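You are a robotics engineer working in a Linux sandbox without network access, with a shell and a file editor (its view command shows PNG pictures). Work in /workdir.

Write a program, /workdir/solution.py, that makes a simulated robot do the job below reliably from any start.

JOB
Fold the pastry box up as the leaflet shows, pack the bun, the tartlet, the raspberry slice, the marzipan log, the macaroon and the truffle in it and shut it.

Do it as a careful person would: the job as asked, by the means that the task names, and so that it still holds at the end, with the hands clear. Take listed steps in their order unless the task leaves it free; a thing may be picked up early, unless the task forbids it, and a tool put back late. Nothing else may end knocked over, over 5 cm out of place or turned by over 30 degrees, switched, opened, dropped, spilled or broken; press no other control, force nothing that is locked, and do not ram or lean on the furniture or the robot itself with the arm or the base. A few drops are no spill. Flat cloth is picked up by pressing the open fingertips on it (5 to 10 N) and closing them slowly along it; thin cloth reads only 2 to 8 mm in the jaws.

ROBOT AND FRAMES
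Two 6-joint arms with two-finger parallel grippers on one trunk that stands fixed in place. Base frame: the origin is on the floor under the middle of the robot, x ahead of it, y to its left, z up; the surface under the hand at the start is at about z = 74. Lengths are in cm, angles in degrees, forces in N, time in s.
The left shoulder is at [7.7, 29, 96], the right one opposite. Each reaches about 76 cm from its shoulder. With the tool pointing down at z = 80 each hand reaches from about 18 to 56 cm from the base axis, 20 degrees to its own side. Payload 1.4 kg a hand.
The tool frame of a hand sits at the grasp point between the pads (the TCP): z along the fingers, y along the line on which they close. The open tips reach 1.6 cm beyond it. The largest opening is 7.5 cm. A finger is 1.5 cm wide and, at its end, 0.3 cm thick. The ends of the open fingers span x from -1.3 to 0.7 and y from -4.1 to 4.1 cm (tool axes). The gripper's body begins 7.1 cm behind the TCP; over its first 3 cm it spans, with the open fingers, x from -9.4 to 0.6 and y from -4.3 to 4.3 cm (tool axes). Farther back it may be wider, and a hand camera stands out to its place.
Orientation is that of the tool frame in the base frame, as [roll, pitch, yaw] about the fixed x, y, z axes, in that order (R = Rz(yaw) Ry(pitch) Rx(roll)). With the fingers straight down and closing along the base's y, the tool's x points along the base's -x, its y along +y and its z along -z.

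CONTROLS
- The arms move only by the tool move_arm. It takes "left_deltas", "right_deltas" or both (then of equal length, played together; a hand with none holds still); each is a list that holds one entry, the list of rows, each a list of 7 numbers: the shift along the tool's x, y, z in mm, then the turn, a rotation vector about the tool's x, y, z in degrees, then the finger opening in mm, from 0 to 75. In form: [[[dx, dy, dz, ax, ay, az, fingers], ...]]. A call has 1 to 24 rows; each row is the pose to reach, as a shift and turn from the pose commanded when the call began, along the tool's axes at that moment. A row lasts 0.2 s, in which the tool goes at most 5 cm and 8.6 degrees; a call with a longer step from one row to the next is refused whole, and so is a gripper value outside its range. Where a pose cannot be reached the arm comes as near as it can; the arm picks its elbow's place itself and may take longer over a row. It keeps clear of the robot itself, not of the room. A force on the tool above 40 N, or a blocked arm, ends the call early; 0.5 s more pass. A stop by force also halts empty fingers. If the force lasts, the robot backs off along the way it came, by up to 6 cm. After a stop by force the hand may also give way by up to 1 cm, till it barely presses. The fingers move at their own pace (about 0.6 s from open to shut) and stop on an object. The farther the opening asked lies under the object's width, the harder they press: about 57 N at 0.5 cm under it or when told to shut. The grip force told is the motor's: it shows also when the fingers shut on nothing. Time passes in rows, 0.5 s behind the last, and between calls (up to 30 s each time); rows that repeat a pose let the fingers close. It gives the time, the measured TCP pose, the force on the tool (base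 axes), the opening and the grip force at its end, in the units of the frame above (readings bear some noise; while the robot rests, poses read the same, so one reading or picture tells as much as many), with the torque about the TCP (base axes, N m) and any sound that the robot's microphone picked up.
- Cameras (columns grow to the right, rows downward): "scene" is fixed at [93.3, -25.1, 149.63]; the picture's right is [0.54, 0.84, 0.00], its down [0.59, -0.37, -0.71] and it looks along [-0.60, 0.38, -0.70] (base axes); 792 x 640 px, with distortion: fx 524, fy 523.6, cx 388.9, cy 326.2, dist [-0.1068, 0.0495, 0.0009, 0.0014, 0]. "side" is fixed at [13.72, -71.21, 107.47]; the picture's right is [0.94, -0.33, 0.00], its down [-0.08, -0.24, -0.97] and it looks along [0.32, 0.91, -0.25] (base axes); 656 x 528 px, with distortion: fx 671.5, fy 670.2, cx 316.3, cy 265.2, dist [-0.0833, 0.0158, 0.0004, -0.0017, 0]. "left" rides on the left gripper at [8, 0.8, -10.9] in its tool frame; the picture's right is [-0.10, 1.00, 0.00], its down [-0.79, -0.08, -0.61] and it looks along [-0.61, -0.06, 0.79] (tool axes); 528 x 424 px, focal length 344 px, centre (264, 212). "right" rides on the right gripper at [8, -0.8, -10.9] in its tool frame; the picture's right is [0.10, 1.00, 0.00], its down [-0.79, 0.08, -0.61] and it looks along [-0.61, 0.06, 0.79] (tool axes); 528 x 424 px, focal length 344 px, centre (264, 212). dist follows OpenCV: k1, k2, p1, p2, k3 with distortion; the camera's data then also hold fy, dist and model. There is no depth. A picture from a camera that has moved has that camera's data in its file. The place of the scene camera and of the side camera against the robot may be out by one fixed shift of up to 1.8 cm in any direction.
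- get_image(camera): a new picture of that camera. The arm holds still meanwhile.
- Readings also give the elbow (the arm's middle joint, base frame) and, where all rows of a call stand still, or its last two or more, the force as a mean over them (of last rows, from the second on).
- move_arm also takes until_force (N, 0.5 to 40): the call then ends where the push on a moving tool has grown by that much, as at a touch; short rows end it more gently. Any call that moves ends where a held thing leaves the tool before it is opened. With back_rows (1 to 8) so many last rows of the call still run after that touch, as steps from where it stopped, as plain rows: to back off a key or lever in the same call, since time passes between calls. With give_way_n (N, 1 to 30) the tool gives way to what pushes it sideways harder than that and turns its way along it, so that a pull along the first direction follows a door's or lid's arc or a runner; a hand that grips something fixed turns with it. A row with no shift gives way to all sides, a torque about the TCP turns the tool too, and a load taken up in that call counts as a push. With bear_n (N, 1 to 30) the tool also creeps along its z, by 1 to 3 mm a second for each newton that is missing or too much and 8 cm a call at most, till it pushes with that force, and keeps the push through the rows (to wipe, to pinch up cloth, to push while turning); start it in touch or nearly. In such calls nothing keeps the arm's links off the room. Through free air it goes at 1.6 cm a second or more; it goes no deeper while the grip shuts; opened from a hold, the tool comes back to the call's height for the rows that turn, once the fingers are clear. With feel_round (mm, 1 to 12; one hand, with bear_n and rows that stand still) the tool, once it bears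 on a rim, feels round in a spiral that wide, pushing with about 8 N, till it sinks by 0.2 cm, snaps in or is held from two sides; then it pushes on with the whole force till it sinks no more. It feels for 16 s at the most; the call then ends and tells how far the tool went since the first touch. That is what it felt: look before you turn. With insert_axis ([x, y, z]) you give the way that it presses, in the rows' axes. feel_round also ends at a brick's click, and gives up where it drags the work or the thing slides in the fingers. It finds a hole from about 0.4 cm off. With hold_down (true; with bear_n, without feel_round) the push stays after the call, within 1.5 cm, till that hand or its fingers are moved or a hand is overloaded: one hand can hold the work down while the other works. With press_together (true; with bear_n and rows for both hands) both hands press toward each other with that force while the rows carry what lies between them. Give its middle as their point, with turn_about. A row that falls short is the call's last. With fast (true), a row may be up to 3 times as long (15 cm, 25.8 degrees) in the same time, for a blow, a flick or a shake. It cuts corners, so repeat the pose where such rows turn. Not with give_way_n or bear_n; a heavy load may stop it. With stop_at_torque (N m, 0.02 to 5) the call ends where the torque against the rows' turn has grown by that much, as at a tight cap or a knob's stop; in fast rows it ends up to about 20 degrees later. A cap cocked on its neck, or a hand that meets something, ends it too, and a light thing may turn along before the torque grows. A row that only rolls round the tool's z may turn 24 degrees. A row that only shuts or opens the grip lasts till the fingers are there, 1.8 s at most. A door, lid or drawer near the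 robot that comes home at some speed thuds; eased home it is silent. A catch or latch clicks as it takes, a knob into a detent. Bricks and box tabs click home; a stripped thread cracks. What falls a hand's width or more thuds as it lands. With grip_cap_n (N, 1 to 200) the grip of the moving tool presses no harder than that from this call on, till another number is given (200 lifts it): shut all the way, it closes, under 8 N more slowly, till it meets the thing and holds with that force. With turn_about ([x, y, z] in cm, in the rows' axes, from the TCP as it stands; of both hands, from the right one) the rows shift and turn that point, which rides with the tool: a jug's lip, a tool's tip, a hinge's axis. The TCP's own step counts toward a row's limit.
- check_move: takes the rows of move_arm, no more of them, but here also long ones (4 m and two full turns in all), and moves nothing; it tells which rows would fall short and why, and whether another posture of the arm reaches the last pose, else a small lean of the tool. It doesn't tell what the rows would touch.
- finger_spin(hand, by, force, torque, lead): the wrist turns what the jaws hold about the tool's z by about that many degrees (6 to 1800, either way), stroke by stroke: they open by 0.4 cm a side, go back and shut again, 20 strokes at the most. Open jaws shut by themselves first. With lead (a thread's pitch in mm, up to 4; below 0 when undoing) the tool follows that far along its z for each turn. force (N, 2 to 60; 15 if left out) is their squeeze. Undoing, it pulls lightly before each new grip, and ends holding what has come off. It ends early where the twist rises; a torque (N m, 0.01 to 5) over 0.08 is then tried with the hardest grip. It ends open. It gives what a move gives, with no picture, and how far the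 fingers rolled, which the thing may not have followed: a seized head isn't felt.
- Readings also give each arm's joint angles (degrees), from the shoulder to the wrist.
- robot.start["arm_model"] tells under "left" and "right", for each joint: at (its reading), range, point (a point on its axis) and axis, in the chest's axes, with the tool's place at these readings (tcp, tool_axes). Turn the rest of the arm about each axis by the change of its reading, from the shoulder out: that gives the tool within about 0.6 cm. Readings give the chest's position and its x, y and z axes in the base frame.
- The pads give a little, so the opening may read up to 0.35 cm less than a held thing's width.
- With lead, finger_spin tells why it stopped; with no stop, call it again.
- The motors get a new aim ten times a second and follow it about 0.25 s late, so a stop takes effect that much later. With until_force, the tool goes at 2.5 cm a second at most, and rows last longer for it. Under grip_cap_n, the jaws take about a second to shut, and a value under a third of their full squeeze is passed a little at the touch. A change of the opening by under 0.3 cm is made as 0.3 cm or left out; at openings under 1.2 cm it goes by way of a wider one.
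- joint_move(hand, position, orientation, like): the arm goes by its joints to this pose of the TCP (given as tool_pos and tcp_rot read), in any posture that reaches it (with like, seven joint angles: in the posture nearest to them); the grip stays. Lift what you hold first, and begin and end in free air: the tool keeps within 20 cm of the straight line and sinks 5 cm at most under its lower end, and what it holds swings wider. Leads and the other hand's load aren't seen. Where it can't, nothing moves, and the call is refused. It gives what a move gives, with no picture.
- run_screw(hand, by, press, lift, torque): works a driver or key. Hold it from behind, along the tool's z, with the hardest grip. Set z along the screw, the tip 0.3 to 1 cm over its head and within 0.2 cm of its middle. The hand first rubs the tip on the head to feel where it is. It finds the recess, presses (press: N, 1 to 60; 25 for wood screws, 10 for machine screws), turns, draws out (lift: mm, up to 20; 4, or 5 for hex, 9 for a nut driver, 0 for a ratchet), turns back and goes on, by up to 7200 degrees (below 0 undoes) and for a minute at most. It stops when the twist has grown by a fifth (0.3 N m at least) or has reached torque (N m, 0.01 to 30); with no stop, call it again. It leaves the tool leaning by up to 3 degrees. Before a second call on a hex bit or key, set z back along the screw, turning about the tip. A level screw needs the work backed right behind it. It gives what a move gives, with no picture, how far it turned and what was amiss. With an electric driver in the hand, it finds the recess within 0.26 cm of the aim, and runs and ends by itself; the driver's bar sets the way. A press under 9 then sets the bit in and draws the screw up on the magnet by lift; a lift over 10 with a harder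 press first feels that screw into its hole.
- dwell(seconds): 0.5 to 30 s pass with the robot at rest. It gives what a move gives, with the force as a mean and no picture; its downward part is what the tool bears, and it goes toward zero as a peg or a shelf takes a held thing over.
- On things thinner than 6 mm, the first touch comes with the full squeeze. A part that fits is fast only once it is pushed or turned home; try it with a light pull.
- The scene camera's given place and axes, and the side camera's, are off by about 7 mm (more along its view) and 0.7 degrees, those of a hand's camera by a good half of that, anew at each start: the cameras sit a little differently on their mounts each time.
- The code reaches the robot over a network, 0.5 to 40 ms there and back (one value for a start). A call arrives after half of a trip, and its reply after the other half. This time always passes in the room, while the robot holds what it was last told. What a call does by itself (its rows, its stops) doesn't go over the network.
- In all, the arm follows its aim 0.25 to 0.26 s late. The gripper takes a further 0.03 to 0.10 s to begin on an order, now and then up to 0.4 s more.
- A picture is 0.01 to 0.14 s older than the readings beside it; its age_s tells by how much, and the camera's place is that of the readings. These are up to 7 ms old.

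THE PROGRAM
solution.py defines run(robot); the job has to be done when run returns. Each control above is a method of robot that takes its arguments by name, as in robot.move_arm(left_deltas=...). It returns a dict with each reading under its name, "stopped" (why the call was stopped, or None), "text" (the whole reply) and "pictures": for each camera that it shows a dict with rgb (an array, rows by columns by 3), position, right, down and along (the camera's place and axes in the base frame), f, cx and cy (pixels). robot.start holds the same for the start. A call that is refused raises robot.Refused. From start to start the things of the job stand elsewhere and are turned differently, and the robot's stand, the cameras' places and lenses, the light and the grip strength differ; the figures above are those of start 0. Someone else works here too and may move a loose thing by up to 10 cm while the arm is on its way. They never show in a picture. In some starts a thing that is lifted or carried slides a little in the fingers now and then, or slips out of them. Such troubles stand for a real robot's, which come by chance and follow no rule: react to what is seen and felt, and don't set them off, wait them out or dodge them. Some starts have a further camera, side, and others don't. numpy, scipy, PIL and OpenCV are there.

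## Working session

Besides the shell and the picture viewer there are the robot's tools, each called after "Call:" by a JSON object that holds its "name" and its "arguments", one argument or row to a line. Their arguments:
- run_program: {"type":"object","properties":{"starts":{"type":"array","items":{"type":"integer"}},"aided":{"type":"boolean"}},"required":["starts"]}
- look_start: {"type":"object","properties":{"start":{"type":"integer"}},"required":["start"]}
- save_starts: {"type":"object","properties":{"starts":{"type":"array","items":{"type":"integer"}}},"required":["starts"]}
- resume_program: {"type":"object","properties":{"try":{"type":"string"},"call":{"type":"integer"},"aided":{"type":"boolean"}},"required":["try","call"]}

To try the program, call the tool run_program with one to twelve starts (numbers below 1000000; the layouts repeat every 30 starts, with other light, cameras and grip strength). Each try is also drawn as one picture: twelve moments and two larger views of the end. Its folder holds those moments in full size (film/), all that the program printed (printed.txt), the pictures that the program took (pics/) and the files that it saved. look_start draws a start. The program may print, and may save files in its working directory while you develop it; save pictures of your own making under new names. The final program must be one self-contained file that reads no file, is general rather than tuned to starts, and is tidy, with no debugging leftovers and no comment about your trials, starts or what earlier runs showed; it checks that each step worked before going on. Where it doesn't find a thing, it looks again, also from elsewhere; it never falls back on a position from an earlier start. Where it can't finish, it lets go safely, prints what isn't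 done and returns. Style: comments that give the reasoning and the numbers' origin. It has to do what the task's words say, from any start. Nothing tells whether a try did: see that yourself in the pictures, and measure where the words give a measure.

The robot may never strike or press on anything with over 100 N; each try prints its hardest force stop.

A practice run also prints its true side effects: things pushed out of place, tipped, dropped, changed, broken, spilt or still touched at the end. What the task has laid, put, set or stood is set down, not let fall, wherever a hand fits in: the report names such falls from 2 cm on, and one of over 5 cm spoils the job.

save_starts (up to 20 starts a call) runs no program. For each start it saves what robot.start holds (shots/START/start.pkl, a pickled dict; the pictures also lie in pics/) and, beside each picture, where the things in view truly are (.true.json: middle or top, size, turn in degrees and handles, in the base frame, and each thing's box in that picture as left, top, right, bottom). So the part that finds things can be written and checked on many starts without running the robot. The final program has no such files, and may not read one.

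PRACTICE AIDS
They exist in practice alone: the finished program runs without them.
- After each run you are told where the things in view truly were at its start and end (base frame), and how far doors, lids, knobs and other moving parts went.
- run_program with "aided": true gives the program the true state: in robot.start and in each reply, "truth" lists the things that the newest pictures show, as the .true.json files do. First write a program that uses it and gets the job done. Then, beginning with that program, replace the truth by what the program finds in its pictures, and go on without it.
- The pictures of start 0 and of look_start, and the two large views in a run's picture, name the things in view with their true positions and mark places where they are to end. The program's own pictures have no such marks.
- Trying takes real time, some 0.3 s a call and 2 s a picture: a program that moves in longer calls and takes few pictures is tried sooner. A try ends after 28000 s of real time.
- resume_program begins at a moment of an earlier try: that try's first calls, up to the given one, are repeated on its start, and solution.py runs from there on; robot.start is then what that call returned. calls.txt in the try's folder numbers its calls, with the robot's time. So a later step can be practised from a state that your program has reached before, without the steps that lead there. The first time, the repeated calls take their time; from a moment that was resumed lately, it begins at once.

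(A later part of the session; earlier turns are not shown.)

```bash
cd /workdir; cat src/60_pastry.py src/70_job.py; cat dev/t16.py
```

```text
# ------------------------------------------------------------------------------------ the pastries

def circle(radius, z, step=20):
    return np.array([(radius * cos(a), radius * sin(a), z) for a in range(0, 360, step)])


# A pastry has points that span its shape, points on its top with their colours, and points round it,
# all from the middle of its foot with x along it.  A colour is log brightness, log(red / green) and
# log(green / blue), less those of the board, which takes out the camera's cast.
Pastry = namedtuple("Pastry", "width slot shape skin colours ring")


def round_pastry(colour, slot, *profile):
    radius = max(r for r, _ in profile)
    return Pastry(2 * radius, slot, np.concatenate([circle(*ring) for ring in profile]),
                  np.r_[circle(0.45 * radius, 1.9, 60), circle(0.75 * radius, 1.6, 30)], np.array(colour), circle(radius + 0.7, 1.3, 24))


def long_pastry(colour, ends, slot, section):
    """5.4 cm long, with the given cross section."""
    half, top = section.max(0)[:2]
    skin = grid((-2.25, -1.2, -0.4, 0.4, 1.2, 2.25), np.array([-0.65, 0, 0.65]) * half, [0.9 * top])
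    ring = np.r_[grid((-2.2, -1.1, 0, 1.1, 2.2), (-half - 0.7, half + 0.7), [1.5]), grid((-3.4, 3.4), (-1, 0, 1), [1.5])]
    return Pastry(2 * half, slot, np.array([(x, y, z) for x in (-2.7, 2.7) for y, z, _ in section]),
                  skin, np.where(abs(skin[:, :1]) > 2, ends, colour), ring)


PINK, CHOCOLATE = (1, .11, -.55), (-.7, .28, .2)
# The slots leave a finger's room between the pastries, and keep them clear of the lid's wings and flap.
PASTRIES = {
    "bun": round_pastry((.4, .15, .38), (-4.3, 3.4), (2.2, 0), (2.5, .5), (2.4, 1.2), (1.7, 1.8), (.9, 2)),
    "tartlet": round_pastry((.55, -.06, 1), (-4.3, -3.1), (2.1, 0), (2.5, 1.6)),
    "raspberry slice": long_pastry(PINK, PINK, (0.9, -3), grid((-1.6, 1.6), (0, 1.8), [0])),
    "marzipan log": long_pastry((.55, -.42, .22), CHOCOLATE, (0.6, 3.5), (circle(1, 0, 30) + Y) * [1.3, 1.1, 0]),
    "macaroon": round_pastry((.8, -.05, -.05), (5, 3.4), (1.9, 0), (1.9, .9), (1.4, 1.7), (.5, 2.2)),
    "truffle": round_pastry(CHOCOLATE, (5.2, -3.1), (1.1, 0), (1.65, .7), (1.55, 1.4), (.7, 2.1)),
}
LONG = "raspberry slice", "marzipan log"
BOARD_TOP = TABLE + 0.8
BOARD_COLOUR = np.array([0, .22, .39])
GROUNDS = np.array([(0, 0, 0), (.92, -.15, -.34), (.1, .02, .2)])      # the board, the table, the box's floor
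SHADE = np.array([-0.9, 0.07, 0.3])


def points_of(name, place):
    """A pastry's shape at a place: x, y, z of its foot, and yaw."""
    return place[:3] + PASTRIES[name].shape @ turn(UP, place[3]).T


def likeness(view, name, places):
    """For each place, 0 to 1: how far the top stands out from what lies round it as that pastry's would
    from one of the grounds.  The board is the likeliest."""
    pastry, turns = PASTRIES[name], yaw_turns(-places[:, 3])
    skin, ring = (view.project(places[:, None, :3] + points @ turns) for points in (pastry.skin, pastry.ring))
    clear = sample(view.free, ring).mean(1) * sample(view.free, skin).mean(1)
    skin, ring = sample(view.colours, skin), sample(view.colours, ring)
    ground, main, scores = np.median(ring, 1)[:, None], np.median(pastry.colours.reshape(-1, 3), 0), []
    for other, odds in zip(GROUNDS, (1, 0.7, 0.7)):
        def like(patch, colour):
            slack = np.array([0.4, 0.075, 0.2]) + abs(colour) * [0.1, 0.15, 0.25]         # glare washes colours out
            return np.exp(-0.5 * (((patch - ground - colour + other) / slack) ** 2).sum(2)).mean(1)

        cast = ((ground[:, 0] - BOARD_COLOUR - other)[:, 1:] / [0.15, 0.3]) ** 2
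        scores.append(odds * (like(skin, pastry.colours) - like(ring, main)) * np.exp(-0.5 * cast.sum(1)) * clear)
    return np.max(scores, 0)


def outline_evidence(view, name, place, uv, normals, reach):
    """How much each pixel within reach along each normal looks like a pastry's edge: a sharp change of
    colour with ground outside it, be that in the light, in the pastry's shade, or the table beyond."""
    ring = view.project(place[:3] + PASTRIES[name].ring @ turn(UP, place[3]).T)[None]
    ground = np.median(sample(view.colours, ring)[0][np.argsort(-sample(view.free, ring)[0], kind="stable")[:11]], 0)
    lines = uv[:, None] + np.arange(-reach - 2, reach + 3)[None, :, None] * normals[:, None]
    colours, free = sample(view.colours, lines), sample(view.free, lines)
    inside, outside = colours[:, :-4], colours[:, 4:]
    apart = lambda a, b: (((a - b) / [0.3, 0.08, 0.22]) ** 2).sum(-1)
    off = lambda a: np.min([apart(a, ground + other) for other in (0, SHADE / 2, SHADE, GROUNDS[1])], 0)
    strength = np.float32(apart(inside, outside) * (off(inside) > off(outside)) / (1 + (off(outside) / 4) ** 2))
    peak = cv2.dilate(strength, np.ones((1, 7), np.uint8))
    return strength ** 2 / ((1 + peak) * (peak + 1e-6)) * (free[:, 4:] > 0.9), free[:, reach + 2] > 0.9


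def fit_pastry(views, name, start):
    """Draws the pastry's outline onto the pictures.  Gives its place, and the share of the outline that
    the worst of the pictures shows."""
    place, spread = start.copy(), np.array([0.7, 0.7, 0.5, 10])
    for blur in (0.4, 0.3, 0.25, 0.2, 0.15, 0.12):                        # in cm
        information, pull, shown = np.diag(spread ** -2.0), (start - place) / spread ** 2, []
        for view in views:
            hull = cv2.convexHull(np.float32(view.project(points_of(name, place))), returnPoints=False)[:, 0]
            scale = view.picture["f"] / np.linalg.norm(place[:3] - view.eye)

            def outline(at):
                corners = view.project(points_of(name, at)[hull])
                sides = np.roll(corners, -1, 0) - corners
                return (corners[:, None] + sides[:, None] * np.arange(0.1, 1, 0.2)[:, None]).reshape(-1, 2), sides.repeat(5, 0) / 5

            uv, sides = outline(place)
            lengths = np.linalg.norm(sides, axis=1) + 1e-9
            normals = np.c_[sides[:, 1], -sides[:, 0]] / lengths[:, None]
            evidence, free = outline_evidence(view, name, place, uv, normals, int(3 * blur * scale))
            offsets, trust = nearest_line(evidence, blur * scale)
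            J = np.array([((outline(place + 0.01 * e)[0] - uv) * normals).sum(1) for e in np.eye(4)]).T / 0.01
            weights = trust * lengths / scale / (2 * (blur * scale) ** 2)
            information, pull = information + J.T @ (J * weights[:, None]), pull + J.T @ (weights * offsets)
            shown.append(lengths @ (trust > 0.55) / max(lengths @ free, 0.7 * lengths.sum()))
        place += np.linalg.solve(information, pull) * [1, 1, 1, name in LONG]
    return place, min(shown)


def find_pastry(view, name, centre, span):
    """How sure the picture is (0 to 1) to show the pastry within span of the centre, and its place."""
    long, found = name in LONG, [(0, None)]
    places = grid(*[c + np.arange(-span, span, 0.7) for c in centre[:2]], [BOARD_TOP], range(0, 180, 45) if long else [0])
    places = places[sample(view.free, view.project(places[:, :3] + UP)[:, None])[:, 0] > 0.9]
    scores = likeness(view, name, places) if len(places) else [0]
    while len(found) < 4 and max(scores) > 0.08:
        near = places[scores.argmax()] + grid(*[np.linspace(-1, 1, 9)] * 2, [0], range(-30, 31, 6) if long else [0])
        odds = likeness(view, name, near)
        start = near[odds.argmax()]
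        place, shown = fit_pastry([view], name, start)
        found.append((odds.max() * shown, place))
        scores[np.linalg.norm((places - start)[:, :2], axis=1) < 3.5] = 0
    return max(found, key=lambda item: item[0])


# ----------------------------------------------------------------------------------------- the job

def sweep(name, top=102):
    return [{name: angle} for angle in range(0, top, 3)]


SIDES = "left side", "right side"
LOCKED = {"front wall": 90, "wall top": 82, "inner wall": 98, **dict.fromkeys((*SIDES, "left front ear", "right front ear"), 90)}
FRONTS = [LOCKED] + [{"front wall": front, "wall top": top, "inner wall": inner} for front in range(0, 90, 5)
                     for top, inner in ((45, 0), (53, 0), (61, 0), (68, 2), (68, 10), (68, 20), (68, 30), (68, 40), (68, 50))]
SHUT = {"back wall": 88, "lid": 91}
LIDS = [SHUT] + [{"back wall": back, "lid": lid} for back in range(0, 80, 4) for lid in range(0, min(back + 9, 66), 4)]


class Job(Body):
    def __init__(self, robot):
        super().__init__(robot)
        self.box = self.mount = self.ground = None
        self.checked = False         # whether a look has just overruled a doubtful picture

    # ------------------------------------------------------------------------------------ moving

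    def hook(self):
        return self.box.angles["wall top"] + self.box.angles["inner wall"]

    def lid(self):
        return self.box.angles["back wall"] + self.box.angles["lid"]

    def height(self):
        """How high the hands travel."""
        return max(11, self.box.marks()[:, 2].max() + 5) if self.box else 11

    def fits(self, arm, step, spare=3):
        return arm.margin(*self.box.step(step)[:2]) > spare

    def act(self, arm, steps, pace=0.7, **options):
        self.move(arm, [self.box.step(step) for step in steps], pace, **options)

    def park(self, arm, aside=40):
        """Up and off to the arm's own side, out of the other's way."""
        out = turn(UP, aside if arm is self.left else -aside) @ X
        goal = Step(arm.foot + 24 * out, pointing_down(np.cross(UP, out)), 0)
        if np.linalg.norm(arm.pose()[0] - goal.tip) > 3:
            self.travel(arm, goal, self.height(), grip_cap_n=FREE_GRIP)

    def approach(self, arm, step):
        """To a pose near the box, with a last picture on the way: it tells whether the box is still
        there, and takes out what the calibration leaves in this posture."""
        self.travel(arm, self.box.step(hovering(step)), self.height(), grip_cap_n=FREE_GRIP)
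        fit = fit_box([self.view(arm)], self.box, blurs=(5, 3.5, 2.5, 2, 1.5), roam=0.25)
        if fit.support > 0.55 and np.linalg.norm((fit.box.place - self.box.place)[:2]) < 0.8:
            self.box = fit.box
        elif fit.count > 50 and not self.checked:
            before = self.box.place
            self.look()
            self.checked = np.linalg.norm((self.box.place - before)[:2]) < 1
            if not self.checked:
                raise Trouble("the box has been moved")
            return self.approach(arm, step)
        self.checked = False
        self.act(arm, [step], 0.6)
        self.settle(arm, self.box.step(step))

    def retreat(self):
        """Lets go of whatever the hands hold, and draws them back the way they point."""
        for arm in (self.right, self.left):
            for _ in range(3):
                tip, R = arm.pose()
                if tip[2] > TABLE + self.height() - 2:
                    break
                opening = min(arm.opening + 2, 7.5) if arm.opening > 0.08 else 0
                back = tip - 5 * R[:, 2]
                with suppress(Trouble):
                    self.move(arm, [Step(tip + 0.3 * UP, R, opening)] * 4 + [Step(back, R, opening), Step(back + 3 * UP, R, opening)],
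                              0.4, grip_cap_n=FREE_GRIP)
                    break

    def until(self, done, attempt, guesses, what, tries=6):
        """Makes attempts, with a look after each, until the pictures show that it is done."""
        for _ in range(tries):
            if done():
                return
            try:
                attempt()
            except Trouble:
                self.retreat()
            self.look(*guesses)
        if not done():
            raise GiveUp(what)

    # ----------------------------------------------------------------------------------- looking

    def view(self, arm=None):
        """A new picture from that hand's camera, or else from the scene camera."""
        camera = arm.side if arm else "scene"
        reply = self.robot.get_image(camera=camera)
        self.heard += reply["text"]
        return View(reply["pictures"][camera], arm, [a for a in (self.left, self.right) if a is not arm], self.mount)

    def survey(self, target, shunned=()):
        """Two pictures of the target from the left hand, as far apart as may be along both axes of the
        box, so that no edge moves along both lines of sight."""
        arm, marks, poses = self.left, self.box.point(self.box.marks()[::4]), []
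        for azimuth, lean, distance in grid(np.arange(0, 360, 15), (-10, 0, 14), (33, 40)):
            step = sighting(arm, target, azimuth, lean, distance)
            hand = hand_points(arm, step)
            if (arm.margin(step.tip, step.R) > 4 and np.linalg.norm(hand[:, None] - marks, axis=2).min() > 5
                    and self.ground.room_for(np.zeros((1, 3)), hand - TABLE * UP)[0] > 4
                    and all(np.linalg.norm(step.tip - view.tip) > 6 for view in shunned)):
                poses.append((step, unit(target - step.tip - step.R @ arm.camera_place) @ self.box.R * (33 / distance) ** 0.5))
        if not poses:
            return []
        ways = np.array([way for _, way in poses])
        apart = np.prod(abs(ways[:, None] - ways)[..., :2], -1)
        pair = [poses[k][0] for k in np.unravel_index(apart.argmax(), apart.shape)]
        views = []
        for step in sorted(pair, key=lambda step: abs(arm.joints_for(step.tip, step.R)[0] - arm.joints).max()):
            with suppress(Trouble):
                self.travel(arm, step, self.height(), grip_cap_n=FREE_GRIP)
            views.append(self.view(arm))
        return views

    def look(self, *guesses):
        """Finds the box's place, and for each list of guesses the angles of the creases that it names."""
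        creases = [name for group in guesses for name in group[-1]]
        spot = np.mean([crease_of(name)[0] for name in creases or ["base"]], 0) * 0.6 + 2 * UP
        with suppress(Trouble):
            self.park(self.right)
        views, box = [], self.box
        for attempt in range(4):
            views = views[-2:] + self.survey(box.point(spot), views)
            fit = make_out(views, box, guesses)
            self.last = fit
            if fit.support > 0.55 and fit.doubt[:2].max() < 0.3:
                self.box = fit.box
                return
            if fit.support > 0.5:
                box = Box(fit.box.place, box.angles)
            if attempt % 2 == 0 and fit.support <= 0.5:   # it may have been moved far: ask the scene camera
                with suppress(Trouble):
                    self.park(self.left)
                box = self.box = find_box([self.view()], box, 15, 60, 1.2, creases, play=(0.01, 0.01)).box
                views = []
        raise GiveUp("the box can't be made out")

    def calibrate(self, arm, doubt):
        """Each round reads the pictures anew from where the last one put the camera.  Tells whether they agree."""
        views, box, misfits = [], self.box.copy(), np.zeros(0)
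        for step in calibration_steps(arm, box):
            with suppress(Trouble):
                self.travel(arm, step, self.height())
            views.append(self.view(arm))
        for _ in range(3):
            sights = [(view, sight_of_box(view, box)) for view in views]
            sights = [(view, fit) for view, fit in sights if fit.support > 0.7 and fit.count > 60]
            if len(sights) < 3:
                break
            arm.calibration, box.place, misfits = solve_calibration(arm, sights, self.box.place, doubt)
            for view in views:
                view.eye, view.axes = arm.camera(view.joints)
        if (misfits < 2.5).sum() < max(6, len(misfits) - 1):
            arm.calibration = np.zeros(15)
            return False
        self.box = box
        return True

    def get_bearings(self):
        """Finds the blank, calibrates the left arm and the scene camera on it, and maps the table."""
        views = [View(self.robot.start["pictures"]["scene"], None, (self.left, self.right))]
        for aside in (40, 15, 30, 0):
            self.park(self.right, aside)
            views.append(self.view())
            first = find_box(views[-1:], Box((40, 17, 0)), 30, 180, 1.5, play=(0.01, 0.01))
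            self.box = first.box.copy()
            calibrated = first.support > 0.45 and self.calibrate(self.left, [1.5] * 3)
            self.park(self.left)
            self.park(self.right, -15)
            views.append(self.view())
            again = fit_box(views[-1:], first.box, play=(0.01, 0.01))
            if calibrated and again.support > 0.45 and np.linalg.norm((again.box.place - first.box.place)[:2]) < 1:
                break
        else:
            raise GiveUp("the blank can't be made out")
        # The scene camera's true pose is the one from which the blank shows where the hand has found it.
        view, R = views[-1], self.box.R @ again.box.R.T
        view.eye, view.axes = self.box.origin + R @ (view.eye - again.box.origin), R @ view.axes
        fit = fit_box([view], self.box, play=(0.8, 2), roam=0.01)
        self.mount = fit.eye, fit.axes
        for view in views:
            view.eye, view.axes = self.mount
        self.ground = Ground(views, self.box)
        self.park(self.right)

    # ----------------------------------------------------------------------------------- sliding

    def make_room(self, *needs):
        """Slides the box to where it suits the needs, unless it does already.  Gives the way for each."""
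        for moves_left in range(3, -1, -1):
            worth, ways = comfort(self.ground, self.box, self.box.place[None], needs)
            walls = [(hinge._replace(point=tuple(hinge.point + along * Y)), min(self.box.angles[name], 90)) for name in SIDES
                     for hinge in hinges(name) for along in (0, -4, 4) if self.box.angles[name] > 45]
            if worth[0] > 0.55 or not walls or not moves_left:
                break
            grips = [hinge.gripping(angle, 0, 2.5) for hinge, angle in walls]
            best, grip, path = plan_slide(self.ground, self.box, self.left, grips, needs)
            if best < worth[0] + 0.25:
                break
            self.slide(*walls[grip], path)
        return [way[0] for way in ways]

    def slide(self, hinge, angle, path):
        """Takes the box by a side wall and slides it along the path."""
        arm, at = self.left, lambda opening, depth=2.5: hinge.gripping(angle, opening, depth)
        self.park(self.right)
        self.approach(arm, at(3, 6.5))
        self.act(arm, [at(3)] + [at(0)] * 4, 0.5)
        if arm.opening < 0.08:
            raise Trouble("the fingers missed the side wall")
        self.move(arm, [Box(place).step(at(0)) for place in path])
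        self.box.place = path[-1]
        self.settle(arm, self.box.step(at(0)))
        self.act(arm, [at(3)] * 3 + [at(3, 8)])
        self.look()

    # ------------------------------------------------------------------------------- the folds

    def flap_need(self, name, stage, top=134):
        """The poses for a flap that is still flat (stage 0), raised a little (1) or standing (2)."""
        length, top = FLAPS[name][2], 118 if "wing" in name or name == "wall top" else top
        poses = [lambda h: pinch_poses(h, length), lambda h: overfold_poses(h, length, top), lambda h: flatten_poses(h, length)]
        return Need(self.left, {hinge: sum((p(hinge) for p in poses[stage:3 if "wing" in name else 2]), []) for hinge in hinges(name)})

    def fold_flap(self, name, least):
        """Folds a flap till it rests at `least` or more."""
        length, angle = FLAPS[name][2], lambda: self.box.angles[name]

        def attempt():
            stage = 0 if angle() < 17 else 2 if angle() > 62 and "wing" in name else 1
            hinge, = self.make_room(self.flap_need(name, stage, min(least / 0.62 + 12, 134)))
            if stage == 0:
                pinch_up(self, hinge, length, angle())
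            elif stage == 1:
                overfold(self, hinge, length, angle(), 141)
            else:
                flatten(self, hinge, length, angle())

        self.until(lambda: angle() >= least, attempt, [sweep(name)], f"the {name} isn't folded", 9)

    def fold_sides(self):
        """The side that is easier where the blank lies comes first: it is the handle to slide it by."""
        ease = lambda name: comfort(self.ground, self.box, self.box.place[None], [self.flap_need(name, 0, 95)])[0][0]
        first, second = sorted(SIDES, key=ease, reverse=True)
        self.fold_flap(first, 50)
        for name in (second, first):
            self.fold_flap(name, 76)

    def calibrate_right(self):
        self.make_room(hold_need(self.right, -16.5, -45), *(ear_need(self.left, name) for name in EARS))
        for _ in range(3):
            self.park(self.left)
            if self.calibrate(self.right, [0.01] * 3):
                return
            self.look()
        raise GiveUp("the right hand can't make out the box")

    def fold_ears(self):
        unfolded = lambda: [name for name in EARS if self.box.angles[name] < (85 if "back" in name else 68)]

        def attempt():
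            names = unfolded()
            hold, *flips = self.make_room(hold_need(self.right, -16.5, -45), *(ear_need(self.left, name) for name in names))
            self.park(self.left)
            hold_down(self, self.right, hold)
            for name, flip in zip(names, flips):
                fold_ear(self, name, flip)
            let_go(self, self.right, hold)

        self.until(lambda: not unfolded(), attempt, [sweep(name, 112) for name in EARS], "the ears aren't folded in", 5)

    def crease_hook(self):
        def attempt():
            if self.hook() < 6:
                hinge, = self.make_room(self.flap_need("wall top", 0))
                pinch_up(self, hinge, 5.37, self.hook(), slack=0.1)       # the inner tip stays off the wall top
            elif self.hook() < 34:
                hold, way = self.make_room(hold_need(self.left, -11.5, 24), scoop_need(self.right))
                self.park(self.right)
                hold_down(self, self.left, hold)
                scoop_hook(self, way)
                self.park(self.right)
                let_go(self, self.left, hold)
            else:
                hinge, = self.make_room(self.flap_need("wall top", 1))
                overfold(self, hinge, 5.37, self.hook(), 118, least=2.2)

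        self.until(lambda: self.hook() > 54, attempt, [sweep("wall top")], "the inner wall isn't creased", 10)

    def fold_front(self):
        """A wall whose tabs have missed their slots looks locked for a minute or two, so it takes the click, too."""
        angles = lambda: self.box.angles

        def attempt():
            hold, way = self.make_room(hold_need(self.left, 2, 28), front_need(self.right))
            self.park(self.right)
            hold_down(self, self.left, hold)
            front = angles()["front wall"]
            (lift_front if front < 17 else raise_front if front < 40 else lock_front)(self, way)
            self.park(self.right)
            let_go(self, self.left, hold)

        self.heard = ""
        self.until(lambda: angles()["front wall"] > 80 and self.hook() > 165 and "click" in self.heard, attempt, [FRONTS],
                   "the front wall isn't locked", 12)
        self.box.angles.update(LOCKED)

    def fold_back(self):
        def attempt():
            flip, skew, hold, _ = self.make_room(*lid_needs(self))
            self.park(self.left)
            hold_down(self, self.right, hold)
            if self.lid() < 13:
                lift_lid(self, flip)
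            else:
                raise_back(self, skew)
            let_go(self, self.right, hold)

        self.until(lambda: self.lid() > 40, attempt, [LIDS], "the back wall isn't folded")

    def shut(self):
        def attempt():
            _, skew, _, way = self.make_room(*lid_needs(self))
            self.park(self.left)
            shut_lid(self, skew, way)

        self.until(lambda: self.lid() > 172, attempt, [LIDS], "the box isn't shut", 5)


exec(open('/workdir/dev/off.py').read())
def show(v,found,label):
    im=v.rgb.copy()
    for n,(p,q) in found.items():
        h=cv2.convexHull(np.float32(v.project(points_of(n,p)))); cv2.polylines(im,[np.int32(h*8)],True,(0,255,255),1,cv2.LINE_AA,3); cv2.putText(im,f'{n[:3]} {q}',tuple(np.int32(h[:,0].min(0))),0,.4,(255,255,255),1)
    cv2.putText(im,label,(5,15),0,.5,(255,0,0),2); return im[:330]
if __name__=='__main__':
  ims=[]; R={n:[] for n in PASTRIES}; FP={n:[] for n in PASTRIES}
  for s in range(30):
    st=start(s); A=[Arm(h,st) for h in('left','right')]; v=View(st['pictures']['right'],A[1],A[:1]); T=truths(s); found={}
    for n in PASTRIES:
        t=np.array(T[n]['centre']); uv=v.project(t); q,p=find_pastry(v,n,np.array([45,-15]),30); vis=sample(v.free,v.project(t+circle(3.5,0))[None]).min()>.9
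        if q and np.linalg.norm((p[:3]-t)[:2])<4.5:
            found[n]=(p,f'{q:.2f}')
            if vis: R[n].append((q,wrap(2*(p[3]-T[n]['yaw']))/2*(n in LONG)))
        else:
            FP[n].append((q,s))
            if vis: print('miss',s,n)
    if len(found)>3: ims.append(show(v,found,str(s)))
  for n in R: print(n,'\n  ok',' '.join('%.2f/%.2f'%x for x in sorted(R[n])[:7]),'\n  fp',' '.join('%.2f/%.2f'%x for x in sorted(FP[n])[::-1][:5]))
  tile(ims[:9],3)
```

```bash
cd /workdir; cat src/20_model.py src/45_ground.py src/50_plan.py; sed -n 1,110p src/30_vision.py
```

```text
# ----------------------------------------------------------------------------------------- the box

# The blank as measured in the hand cameras' pictures.  Its frame lies in the middle of the base,
# halfway through the 0.3 cm card, with y toward the lid.
HALF_CARD = 0.15
Panel = namedtuple("Panel", "parent crease outward outline")


def mirrored(points):
    return [(-x, y) for x, y in points[::-1]]


def symmetric(*points):
    return list(points) + mirrored(points)


PANELS = {
    "base": Panel(None, (0, 0), (0, 1), symmetric((9.15, -8.15), (9.15, 8.15))),
    "front wall": Panel("base", (0, -8.15), (0, -1), symmetric((9.27, -12.96), (9.27, -8.15))),
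    "wall top": Panel("front wall", (0, -12.96), (0, -1), symmetric((8.85, -13.64), (8.85, -12.96))),
    "inner wall": Panel("wall top", (0, -13.64), (0, -1), symmetric((8.6, -18.33), (8.85, -13.64))),
    "back wall": Panel("base", (0, 8.15), (0, 1), symmetric((9.15, 8.15), (9.15, 12.95))),
    "lid": Panel("back wall", (0, 12.95), (0, 1), symmetric((8.67, 12.95), (8.67, 28.3))),
    "lid flap": Panel("lid", (0, 28.3), (0, 1), symmetric((8.15, 28.3), (7.07, 32.27))),
}
for _name, _sign, _flip in (("right", 1, list), ("left", -1, mirrored)):
    PANELS[_name + " side"] = Panel("base", (9.15 * _sign, 0), (_sign, 0), _flip(
        [(9.15, -7.82), (13.95, -7.82), (13.95, 7.82), (9.15, 7.82)]))
    PANELS[_name + " front ear"] = Panel(_name + " side", (11.6 * _sign, -7.82), (0, -1), _flip(
        [(9.45, -7.82), (9.45, -13.82), (12.8, -13.82), (13.77, -11.8), (13.77, -7.82)]))
    PANELS[_name + " back ear"] = Panel(_name + " side", (11.6 * _sign, 7.82), (0, 1), _flip(
        [(13.77, 7.82), (13.77, 11.3), (12.8, 13.32), (9.45, 13.32), (9.45, 7.82)]))
    PANELS[_name + " lid wing"] = Panel("lid", (8.67 * _sign, 21.9), (_sign, 0), _flip(
        [(8.67, 13.6), (9.5, 13.75), (10.4, 14.5), (11.65, 15.95), (12.63, 17.9), (12.63, 25.95), (8.67, 27.65)]))
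NAMES = list(PANELS)
CUT, CREASE, RIM, SLOT = range(4)      # the rim's two creases lie too close to be told apart while flat


def crease_of(name):
    """A point on a panel's crease, the direction into the panel and the axis that folds it up."""
    point, outward = (np.array([*v, 0.0]) for v in PANELS[name][1:3])
    return point, outward, np.cross(outward, UP)


def carried_by(names):
    """These panels and all that hang on them."""
    carried = set(names)
    for name in NAMES:
        if PANELS[name].parent in carried:
            carried.add(name)
    return carried


def placements(angles):
    """Each panel's turn and shift from where it lies in the flat blank."""
    placed = {"base": (np.eye(3), np.zeros(3))}
    for name in NAMES[1:]:
        point, _, axis = crease_of(name)
        R, (parent_R, parent_t) = turn(axis, angles[name]), placed[PANELS[name].parent]
        placed[name] = parent_R @ R, parent_t + parent_R @ (point - R @ point)
    return tuple(np.array([placed[name][k] for name in NAMES]) for k in (0, 1))


def make_marks(spacing=0.6):
    """Points along all that shows as a line: cut edges, creases and the two slots."""
    def on_crease(name, q):
        point, outward, axis = (v[:2] for v in crease_of(name))
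        along = np.array(PANELS[name].outline) @ axis
        return abs((q - point) @ outward) < 1e-6 and along.min() <= q @ axis <= along.max()

    lines = [(0, SLOT, (x - 1.6, -7.53), (x + 1.6, -7.53)) for x in (-5, 5)]
    for index, (name, panel) in enumerate(PANELS.items()):
        for a, b in zip(panel.outline, panel.outline[1:] + panel.outline[:1]):
            middle = np.add(a, b) / 2
            if panel.parent and on_crease(name, middle):
                lines.append((index, RIM if name in ("wall top", "inner wall") else CREASE, a, b))
            elif not any(PANELS[other].parent == name and on_crease(other, middle) for other in NAMES):
                lines.append((index, CUT, a, b))
    rows = []
    for index, kind, a, b in lines:
        a, b = np.array([*a, 0.0]), np.array([*b, 0.0])
        count = int(np.linalg.norm(b - a) / spacing)
        rows += [[index, kind, *(a + (b - a) * (k + 0.5) / count), *unit(b - a)] for k in range(count)]
    rows = np.array(rows)
    return rows[:, 0].astype(int), rows[:, 1].astype(int), rows[:, 2:5], rows[:, 5:8]


def half_planes(outline):
    corners = np.array(outline)
    sides = np.roll(corners, -1, 0) - corners
    normals = np.c_[sides[:, 1], -sides[:, 0]] / np.linalg.norm(sides, axis=1)[:, None]
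    return normals, (normals * corners).sum(1)


MARK_PANEL, MARK_KIND, MARK_POINT, MARK_ALONG = make_marks()
BOUNDS = [half_planes(panel.outline) for panel in PANELS.values()]


def ray_hits(eye, points, turns, shifts):
    """At what share of the way from the eye to each point each panel is met (inf where it isn't)."""
    shares = np.full((len(NAMES), len(points)), np.inf)
    for index, (normals, limits) in enumerate(BOUNDS):
        start, ways = (eye - shifts[index]) @ turns[index], (points - eye) @ turns[index]
        share = -start[2] / np.where(abs(ways[:, 2]) < 1e-9, 1e-9, ways[:, 2])
        inside = ((start[:2] + share[:, None] * ways[:, :2]) @ normals.T - limits).max(1) < 0.05
        shares[index] = np.where(inside & (share > 0), share, np.inf)
    return shares


class Box:
    """Where the box is believed to be (x, y, yaw) and how far each crease is folded."""

    def __init__(self, place, angles=None):
        self.place = np.array(place, float)
        self.angles = dict(angles or dict.fromkeys(NAMES, 0.0))

    def copy(self):
        return Box(self.place, self.angles)

    @property
    def R(self):
        return turn(UP, self.place[2])

    @property
    def origin(self):
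        return np.array([*self.place[:2], TABLE + HALF_CARD])

    def point(self, local):
        return self.origin + np.asarray(local, float) @ self.R.T

    def step(self, step):
        """A step given in the box's frame, in the base frame."""
        turned = lambda v: None if v is None else self.R @ v
        return Step(self.point(step.tip), self.R @ step.R, step.opening, turned(step.force),
                    None if step.at is None else self.point(step.at), turned(step.moment))

    def marks(self, points=MARK_POINT, panels=MARK_PANEL):
        """Points of the flat blank, where the folds have taken them (in the box's frame)."""
        turns, shifts = placements(self.angles)
        return np.einsum("nij,nj->ni", turns[panels], points) + shifts[panels]


# ---------------------------------------------------------------------------------- the free table

class Ground:
    """Where the table is bare, from pictures of the scene camera with the arms in different places."""
    CELL = 0.5
    XS, YS = np.arange(5, 90, CELL), np.arange(-45, 80, CELL)

    def __init__(self, views, box):
        cells = grid(self.XS, self.YS, [TABLE]).reshape(len(self.XS), len(self.YS), 3)
        under = ray_hits(1e4 * UP, (cells.reshape(-1, 3) - box.origin) @ box.R, *placements(box.angles))
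        off_blank = self.distance(np.isfinite(under.min(0)).reshape(cells.shape[:2]))
        seen, bare, dark = np.any([self.classify(view, cells, off_blank) for view in views], 0)
        blank = off_blank < 1.3
        # The near edge runs across the robot's front, and the blank lies on the table.
        firm = self.shape(bare | blank & seen, cv2.MORPH_OPEN, 1.5)[:, (self.YS > 0) & (self.YS < 55)]
        firsts = [self.XS[column.argmax()] for column in firm.T if column.any()]
        self.edge = min(np.percentile(firsts, 20), box.point(box.marks())[:, 0].min() + 5)

        # A hidden cell is taken to be like the nearest one seen.  Slivers of table colour are no room,
        # and specks such as knots in the wood are no obstacles.
        nearest = tuple(distance_transform_edt(~seen, return_distances=False, return_indices=True))
        free = self.shape(bare[nearest] | blank, cv2.MORPH_OPEN, 1.5)
        labels = cv2.connectedComponents(np.uint8(free), connectivity=4)[1]
        free = self.shape(labels == labels.flat[off_blank.argmin()], cv2.MORPH_CLOSE, 1)
        # The board is the one broad dark patch.  A hand may pass over it, but not over what else there is.
        # The box may overhang the near edge, where all but the board is the floor or the robot itself.
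        board = (dark & ~bare)[nearest] & ~free & (self.XS > self.edge + 2)[:, None]
        self.board = self.shape(self.shape(board, cv2.MORPH_CLOSE, 3), cv2.MORPH_OPEN, 6)
        by_board = self.distance(self.board) < 5
        free |= (self.XS < self.edge + 14)[:, None] & ~by_board
        self.room = [self.distance(~clear) - self.distance(clear) for clear in (free, free | by_board)]

    def distance(self, mask):
        return distance_transform_edt(~mask) * self.CELL

    def shape(self, mask, how, radius):
        disc = cv2.getStructuringElement(cv2.MORPH_ELLIPSE, (int(2 * radius / self.CELL) + 1,) * 2)
        return cv2.morphologyEx(np.uint8(mask), how, disc) > 0

    def classify(self, view, cells, off_blank):
        """The cells seen, those bare, and those of dark wood.  The table's colour drifts with the glare,
        so it is learnt round the blank and followed outward."""
        uv = view.project(cells)
        seen = sample(view.free, uv) > 0.9
        colour = np.stack([sample(view.tan, uv), sample(cv2.blur(view.light, (3, 3)), uv)], -1)
        expected = np.median(colour[seen & (off_blank > 1.3) & (off_blank < 4)], 0)
        spread = lambda a: cv2.GaussianBlur(a, (0, 0), 7 / self.CELL).reshape(a.shape)
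        for reach in (4, 7, 10, 14, 18, 24, 30, 40):
            tan, light = np.moveaxis(colour - expected, -1, 0)
            # The leaflet is 0.15 bluer than the table; shade makes the table a little redder as well as darker.
            bare = seen & (abs(tan + 0.15 * light) < 0.055) & (light > -0.4) & (light < 0.2)
            trusted = np.float32(bare & (off_blank > 1.3) & (off_blank < reach))[..., None]
            expected = (spread(colour * trusted) + 1e-3 * expected) / (spread(trusted) + 1e-3)
        return seen, bare, seen & (tan > 0.08) & (light < -0.45)

    def room_for(self, places, points):
        """How near, at each place of the box, these points of its frame come to an obstacle (below 0
        inside one).  The pastries on their board are 3 cm high, and the leaflet leans back."""
        room = np.full(len(places), np.inf)
        c, s = cos(places[:, 2]), sin(places[:, 2])
        for x, y, z in points:
            i = np.clip((places[:, 0] + c * x - s * y - self.XS[0]) / self.CELL + 0.5, 0, len(self.XS) - 1).astype(int)
            k = np.clip((places[:, 1] + s * x + c * y - self.YS[0]) / self.CELL + 0.5, 0, len(self.YS) - 1).astype(int)
            room = np.minimum(room, self.room[int(z > 3.3)][i, k] + 0.2 * max(z, 0))
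        return room


# -------------------------------------------------------------------------- a place for each step

# No one place of the box suits every fold, and the table has little room to spare.  So each step
# names its needs: for a hand, the poses (in the box's frame) of each way in which it could be done.
Need = namedtuple("Need", "arm ways")
COMFORT = np.array([6.0, 1.5, 2.0])     # to spare: degrees in the joints, cm to obstacles, cm to the table's edge
HOME = np.array([37, 22, 0])            # the place that suits most steps; staying near it saves moves


def margins(arm, step, places):
    turns = yaw_turns(places[:, 2])
    return arm.margin(np.c_[places[:, :2], np.full(len(places), TABLE)] + turns @ step.tip, turns @ step.R)


def hand_points(arm, step):
    """The hand's outermost points: fingertips, finger roots and plates, camera."""
    half = step.opening / 2
    points = [(x, sign * (half + y), z) for x, y, z in ((0, 0.3, 0), (0, 1.4, -3.5), (0, 2.8, -8), (-9.4, 2.8, -7)) for sign in (1, -1)]
    return step.tip + np.array(points + [arm.camera_place + 2.5 * X]) @ step.R.T


def box_comfort(ground, box, places):
    room = ground.room_for(places, box.marks()[MARK_KIND == CUT][::4])
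    return room / COMFORT[1], (places[:, 0] - 7 - ground.edge) / COMFORT[2]


def comfort(ground, box, places, needs):
    """How well each place suits the needs (1 is well, 0 is barely), and the best way for each need."""
    total, chosen = np.minimum(np.minimum(*box_comfort(ground, box, places)), 1.8), []
    for arm, ways in needs:
        scores = []
        for steps in ways.values():
            score = np.where(total > -1.5, 3.0, -2)
            for step in steps:
                live = np.flatnonzero(score > -1.5)
                parts = [score[live], margins(arm, step, places[live]) / COMFORT[0],
                         ground.room_for(places[live], hand_points(arm, step)) / COMFORT[1] + 0.5]
                if step.force is not None and step.force[2] < -5:     # a press needs the table under it
                    parts.append((places[live, 0] + (yaw_turns(places[live, 2]) @ step.at)[:, 0] - ground.edge) / COMFORT[2])
                score[live] = np.min(parts, 0)
            scores.append(score)
        # Ways are listed best first; a later one has to be clearly easier.
        preferred = np.argmax(np.minimum(scores, 1) - 0.02 * np.arange(len(ways))[:, None], 0)
        total = np.minimum(total, np.max(scores, 0))
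        chosen.append([list(ways)[k] for k in preferred])
    return total, chosen


def plan_slide(ground, box, arm, grips, needs):
    """The place that suits the needs best, and the grip and the path that take the box there."""
    axes = [np.arange(box.place[k] - (box.place[k] - low) // 1, high) for k, low, high in ((0, 22, 56), (1, 0, 46))]
    axes.append(box.place[2] + np.arange(-129, 130, 3))
    places = grid(*axes)
    index = np.arange(len(places)).reshape([len(axis) for axis in axes])
    start = np.abs(places - box.place).sum(1).argmin()
    room, support = box_comfort(ground, box, places)
    toll = 1 + 10 * np.clip(1.5 - room, 0, 10) ** 2 + 4 * np.clip(-2 - support, 0, 10) ** 2
    a, b = (np.concatenate([np.moveaxis(index, k, 0)[part].ravel() for k in range(3)]) for part in (slice(-1), slice(1, None)))

    routes = []
    for step in grips:
        dear = toll + 10 * np.clip(4 - margins(arm, step, places), 0, 30) ** 2
        graph = coo_matrix(((dear[a] + dear[b]) / 2, (a, b)), shape=(len(places),) * 2)
        routes.append((*dijkstra(graph, directed=False, indices=start, return_predecessors=True), dear))
    costs = np.array([cost + dear[start] for cost, _, dear in routes])
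    goals = np.flatnonzero((room > -0.5) & (support > -0.5) & (costs.min(0) < costs.min() + 6000))
    if not len(goals):
        return -np.inf, None, None
    worth = comfort(ground, box, places[goals], needs)[0]
    best = np.argmax(np.minimum(worth, 1.1) - 0.1 * np.log1p(costs.min(0)[goals] / 30) - costs.min(0)[goals] / 1000 - np.linalg.norm((places[goals] - HOME) / [40, 40, 100], axis=1))
    choice = costs[:, goals[best]].argmin()
    path = [goals[best]]
    while path[-1] != start:
        path.append(routes[choice][1][path[-1]])
    # A running mean takes the stairs out of the grid's path.
    path = places[path[::-1]]
    padded = np.pad(path, ((2, 4), (0, 0)), "edge")
    return worth[best], choice, np.mean([padded[k:k + len(path) + 2] for k in range(5)], 0)


# ---------------------------------------------------------------------------------- seeing the box

OUTLINE, FAINT, BUSY = range(3)      # how a mark shows: card against table, a crease, card on card
BLURS = 7, 5, 3.5, 2.5, 2, 1.5, 1.5  # how far, in pixels, a mark feels for its line in each round of a fit
FAR_BLURS = (20, 20, 14, 14, 10, 10) + BLURS
Marks = namedtuple("Marks", "points panels normals looks scale")
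# A fit holds the first camera with what is known of its pose, the standard errors of the place and
# the loose creases, the marks found and sought on each panel, and the share found of all sought.
Fit = namedtuple("Fit", "box eye axes information doubt found support count")


def sample(image, pixels):
    pixels = pixels.astype(np.float32)
    return cv2.remap(image, pixels[..., 0], pixels[..., 1], cv2.INTER_LINEAR, borderValue=0)


class View:
    """A picture with its camera, and the maps that things are found by."""

    def __init__(self, picture, arm=None, others=(), mount=None):
        """`arm` carries the camera, `others` may be in its way, and `mount` is a fixed camera's true pose."""
        self.picture, self.rgb = picture, picture["rgb"]
        if arm:
            (self.eye, self.axes), self.joints, self.tip = arm.camera(), arm.joints, arm.pose()[0]
        else:
            u, _, vt = np.linalg.svd(np.array([picture[k] for k in ("right", "down", "along")], float).T)
            self.eye, self.axes = mount or (np.array(picture["position"], float), u @ vt)    # the given axes are rounded
        self.free = self.clear_of_arms(arm, others)
        image = self.rgb.astype(np.float32) + 4
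        smooth = cv2.GaussianBlur(image, (0, 0), 0.9)
        red, green, blue = np.moveaxis(np.log(smooth), -1, 0)
        self.colours = np.dstack([(red + green + blue) / 3, red - green, green - blue])
        # log(red / blue) ignores light and shade; card stands about 0.27 above the table in it.
        self.tan = red - blue
        self.light = np.log(cv2.GaussianBlur(image.mean(2), (0, 0), 0.6))
        # The flutes in a cut edge show as dark dashes, which make the picture busy there.
        slopes = cv2.Sobel(self.light, -1, 1, 0) ** 2 + cv2.Sobel(self.light, -1, 0, 1) ** 2
        self.busy = np.sqrt(cv2.GaussianBlur(slopes, (0, 0), 1.3)) / 8

    def clear_of_arms(self, rider, others):
        """1 where no part of the robot is in the way.  A hand's body fills the last quarter of its own picture."""
        mask = np.zeros(self.rgb.shape[:2], np.uint8)
        parts = [part for arm in others for part in arm.parts()] + [grid((0, PLATFORM[0]), (-42, 42), (88, PLATFORM[1]))]
        if rider:
            mask[int(0.77 * len(mask)):] = 1
            parts += rider.parts()[:2]
        for part in parts:
            part = part[(part - self.eye) @ self.axes[:, 2] > 2]
            if len(part) > 2:
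                cv2.fillConvexPoly(mask, cv2.convexHull(np.int32(self.project(part))), 1)
        return 1 - cv2.dilate(mask, np.ones((17, 17), np.uint8)).astype(np.float32)

    def pixels(self, Q):
        """Pixels of points given in the camera's own axes."""
        depth, p = np.maximum(Q[..., 2], 1e-3), self.picture
        x, y = Q[..., 0] / depth, Q[..., 1] / depth
        if "dist" in p:
            k1, k2, p1, p2, k3 = p["dist"]
            r2 = np.minimum(x * x + y * y, 1.3)           # the polynomial holds only within the picture
            gain = 1 + r2 * (k1 + r2 * (k2 + r2 * k3))
            x, y = x * gain + 2 * p1 * x * y + p2 * (r2 + 2 * x * x), y * gain + p1 * (r2 + 2 * y * y) + 2 * p2 * x * y
        return np.stack([p["f"] * x + p["cx"] - 0.5, p.get("fy", p["f"]) * y + p["cy"] - 0.5], -1)

    def project(self, points):
        return self.pixels((points - self.eye) @ self.axes)


def flat_marks(box):
    return np.array([abs(box.angles[name]) < 12 for name in NAMES])[MARK_PANEL]


def outline_of(box, eye):
    """The marks, the way off each across the line of sight, and whether the mark is part of the outline:
    an edge or a folded crease, beside which a ray meets no panel (all in the box's frame)."""
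    turns, shifts = placements(box.angles)
    P, along = box.marks(), np.einsum("nij,nj->ni", turns[MARK_PANEL], MARK_ALONG)
    beside = np.cross(along, P - eye)
    beside *= (np.sign((beside * np.cross(along, turns[MARK_PANEL, :, 2])).sum(1)) / np.linalg.norm(beside, axis=1))[:, None]
    return P, beside, np.isinf(ray_hits(eye, P + 0.6 * beside, turns, shifts).min(0)) & ((MARK_KIND == CUT) | ~flat_marks(box))


def visible_marks(view, box, eye, axes, left_out=()):
    """The box's marks that this camera sees, and what each should look like from there."""
    eye, axes = (eye - box.origin) @ box.R, box.R.T @ axes
    turns, shifts = placements(box.angles)
    P, _, alone = outline_of(box, eye)
    along, normal = np.einsum("nij,nj->ni", turns[MARK_PANEL], MARK_ALONG), turns[MARK_PANEL, :, 2]
    project = lambda points: view.pixels((points - eye) @ axes)
    uv, distance = project(P), np.linalg.norm(P - eye, axis=1)
    scale = view.picture["f"] / distance                                   # pixels to the cm
    run = project(P + 0.1 * along) - uv
    length = np.linalg.norm(run, axis=1) + 1e-9
    normals = np.c_[run[:, 1], -run[:, 0]] / length[:, None]
    across = ((project(P + 0.1 * np.cross(along, normal)) - uv) * normals).sum(1)
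    normals *= np.where(across < 0, -1, 1)[:, None]
    facing = np.sign(((eye - P) * normal).sum(1))

    hits = ray_hits(eye, P + normal * (facing * HALF_CARD)[:, None], turns, shifts)
    hits[MARK_PANEL, np.arange(len(P))] = np.inf
    seen = (hits.min(0) > 1 - 0.45 / distance) & (length > 0.03 * scale) & (sample(view.free, uv[None])[0] > 0.9)
    flat_crease = (MARK_KIND == CREASE) & flat_marks(box) & (facing > 0) & (abs(across) > 0.04 * scale)
    seen &= alone | np.isin(MARK_KIND, (CUT, SLOT)) | flat_crease
    seen &= ~np.isin(MARK_PANEL, left_out)

    looks = np.where(alone, OUTLINE, np.where(MARK_KIND == CREASE, FAINT, BUSY))
    outer_face = np.sign(((project(P + 0.1 * normal) - uv) * normals).sum(1))
    lift = HALF_CARD * np.where(looks == OUTLINE, outer_face, np.where(MARK_KIND == CUT, 0, facing))
    return Marks(*(a[seen] for a in (MARK_POINT + np.outer(lift, UP), MARK_PANEL, normals, looks, scale)))
```

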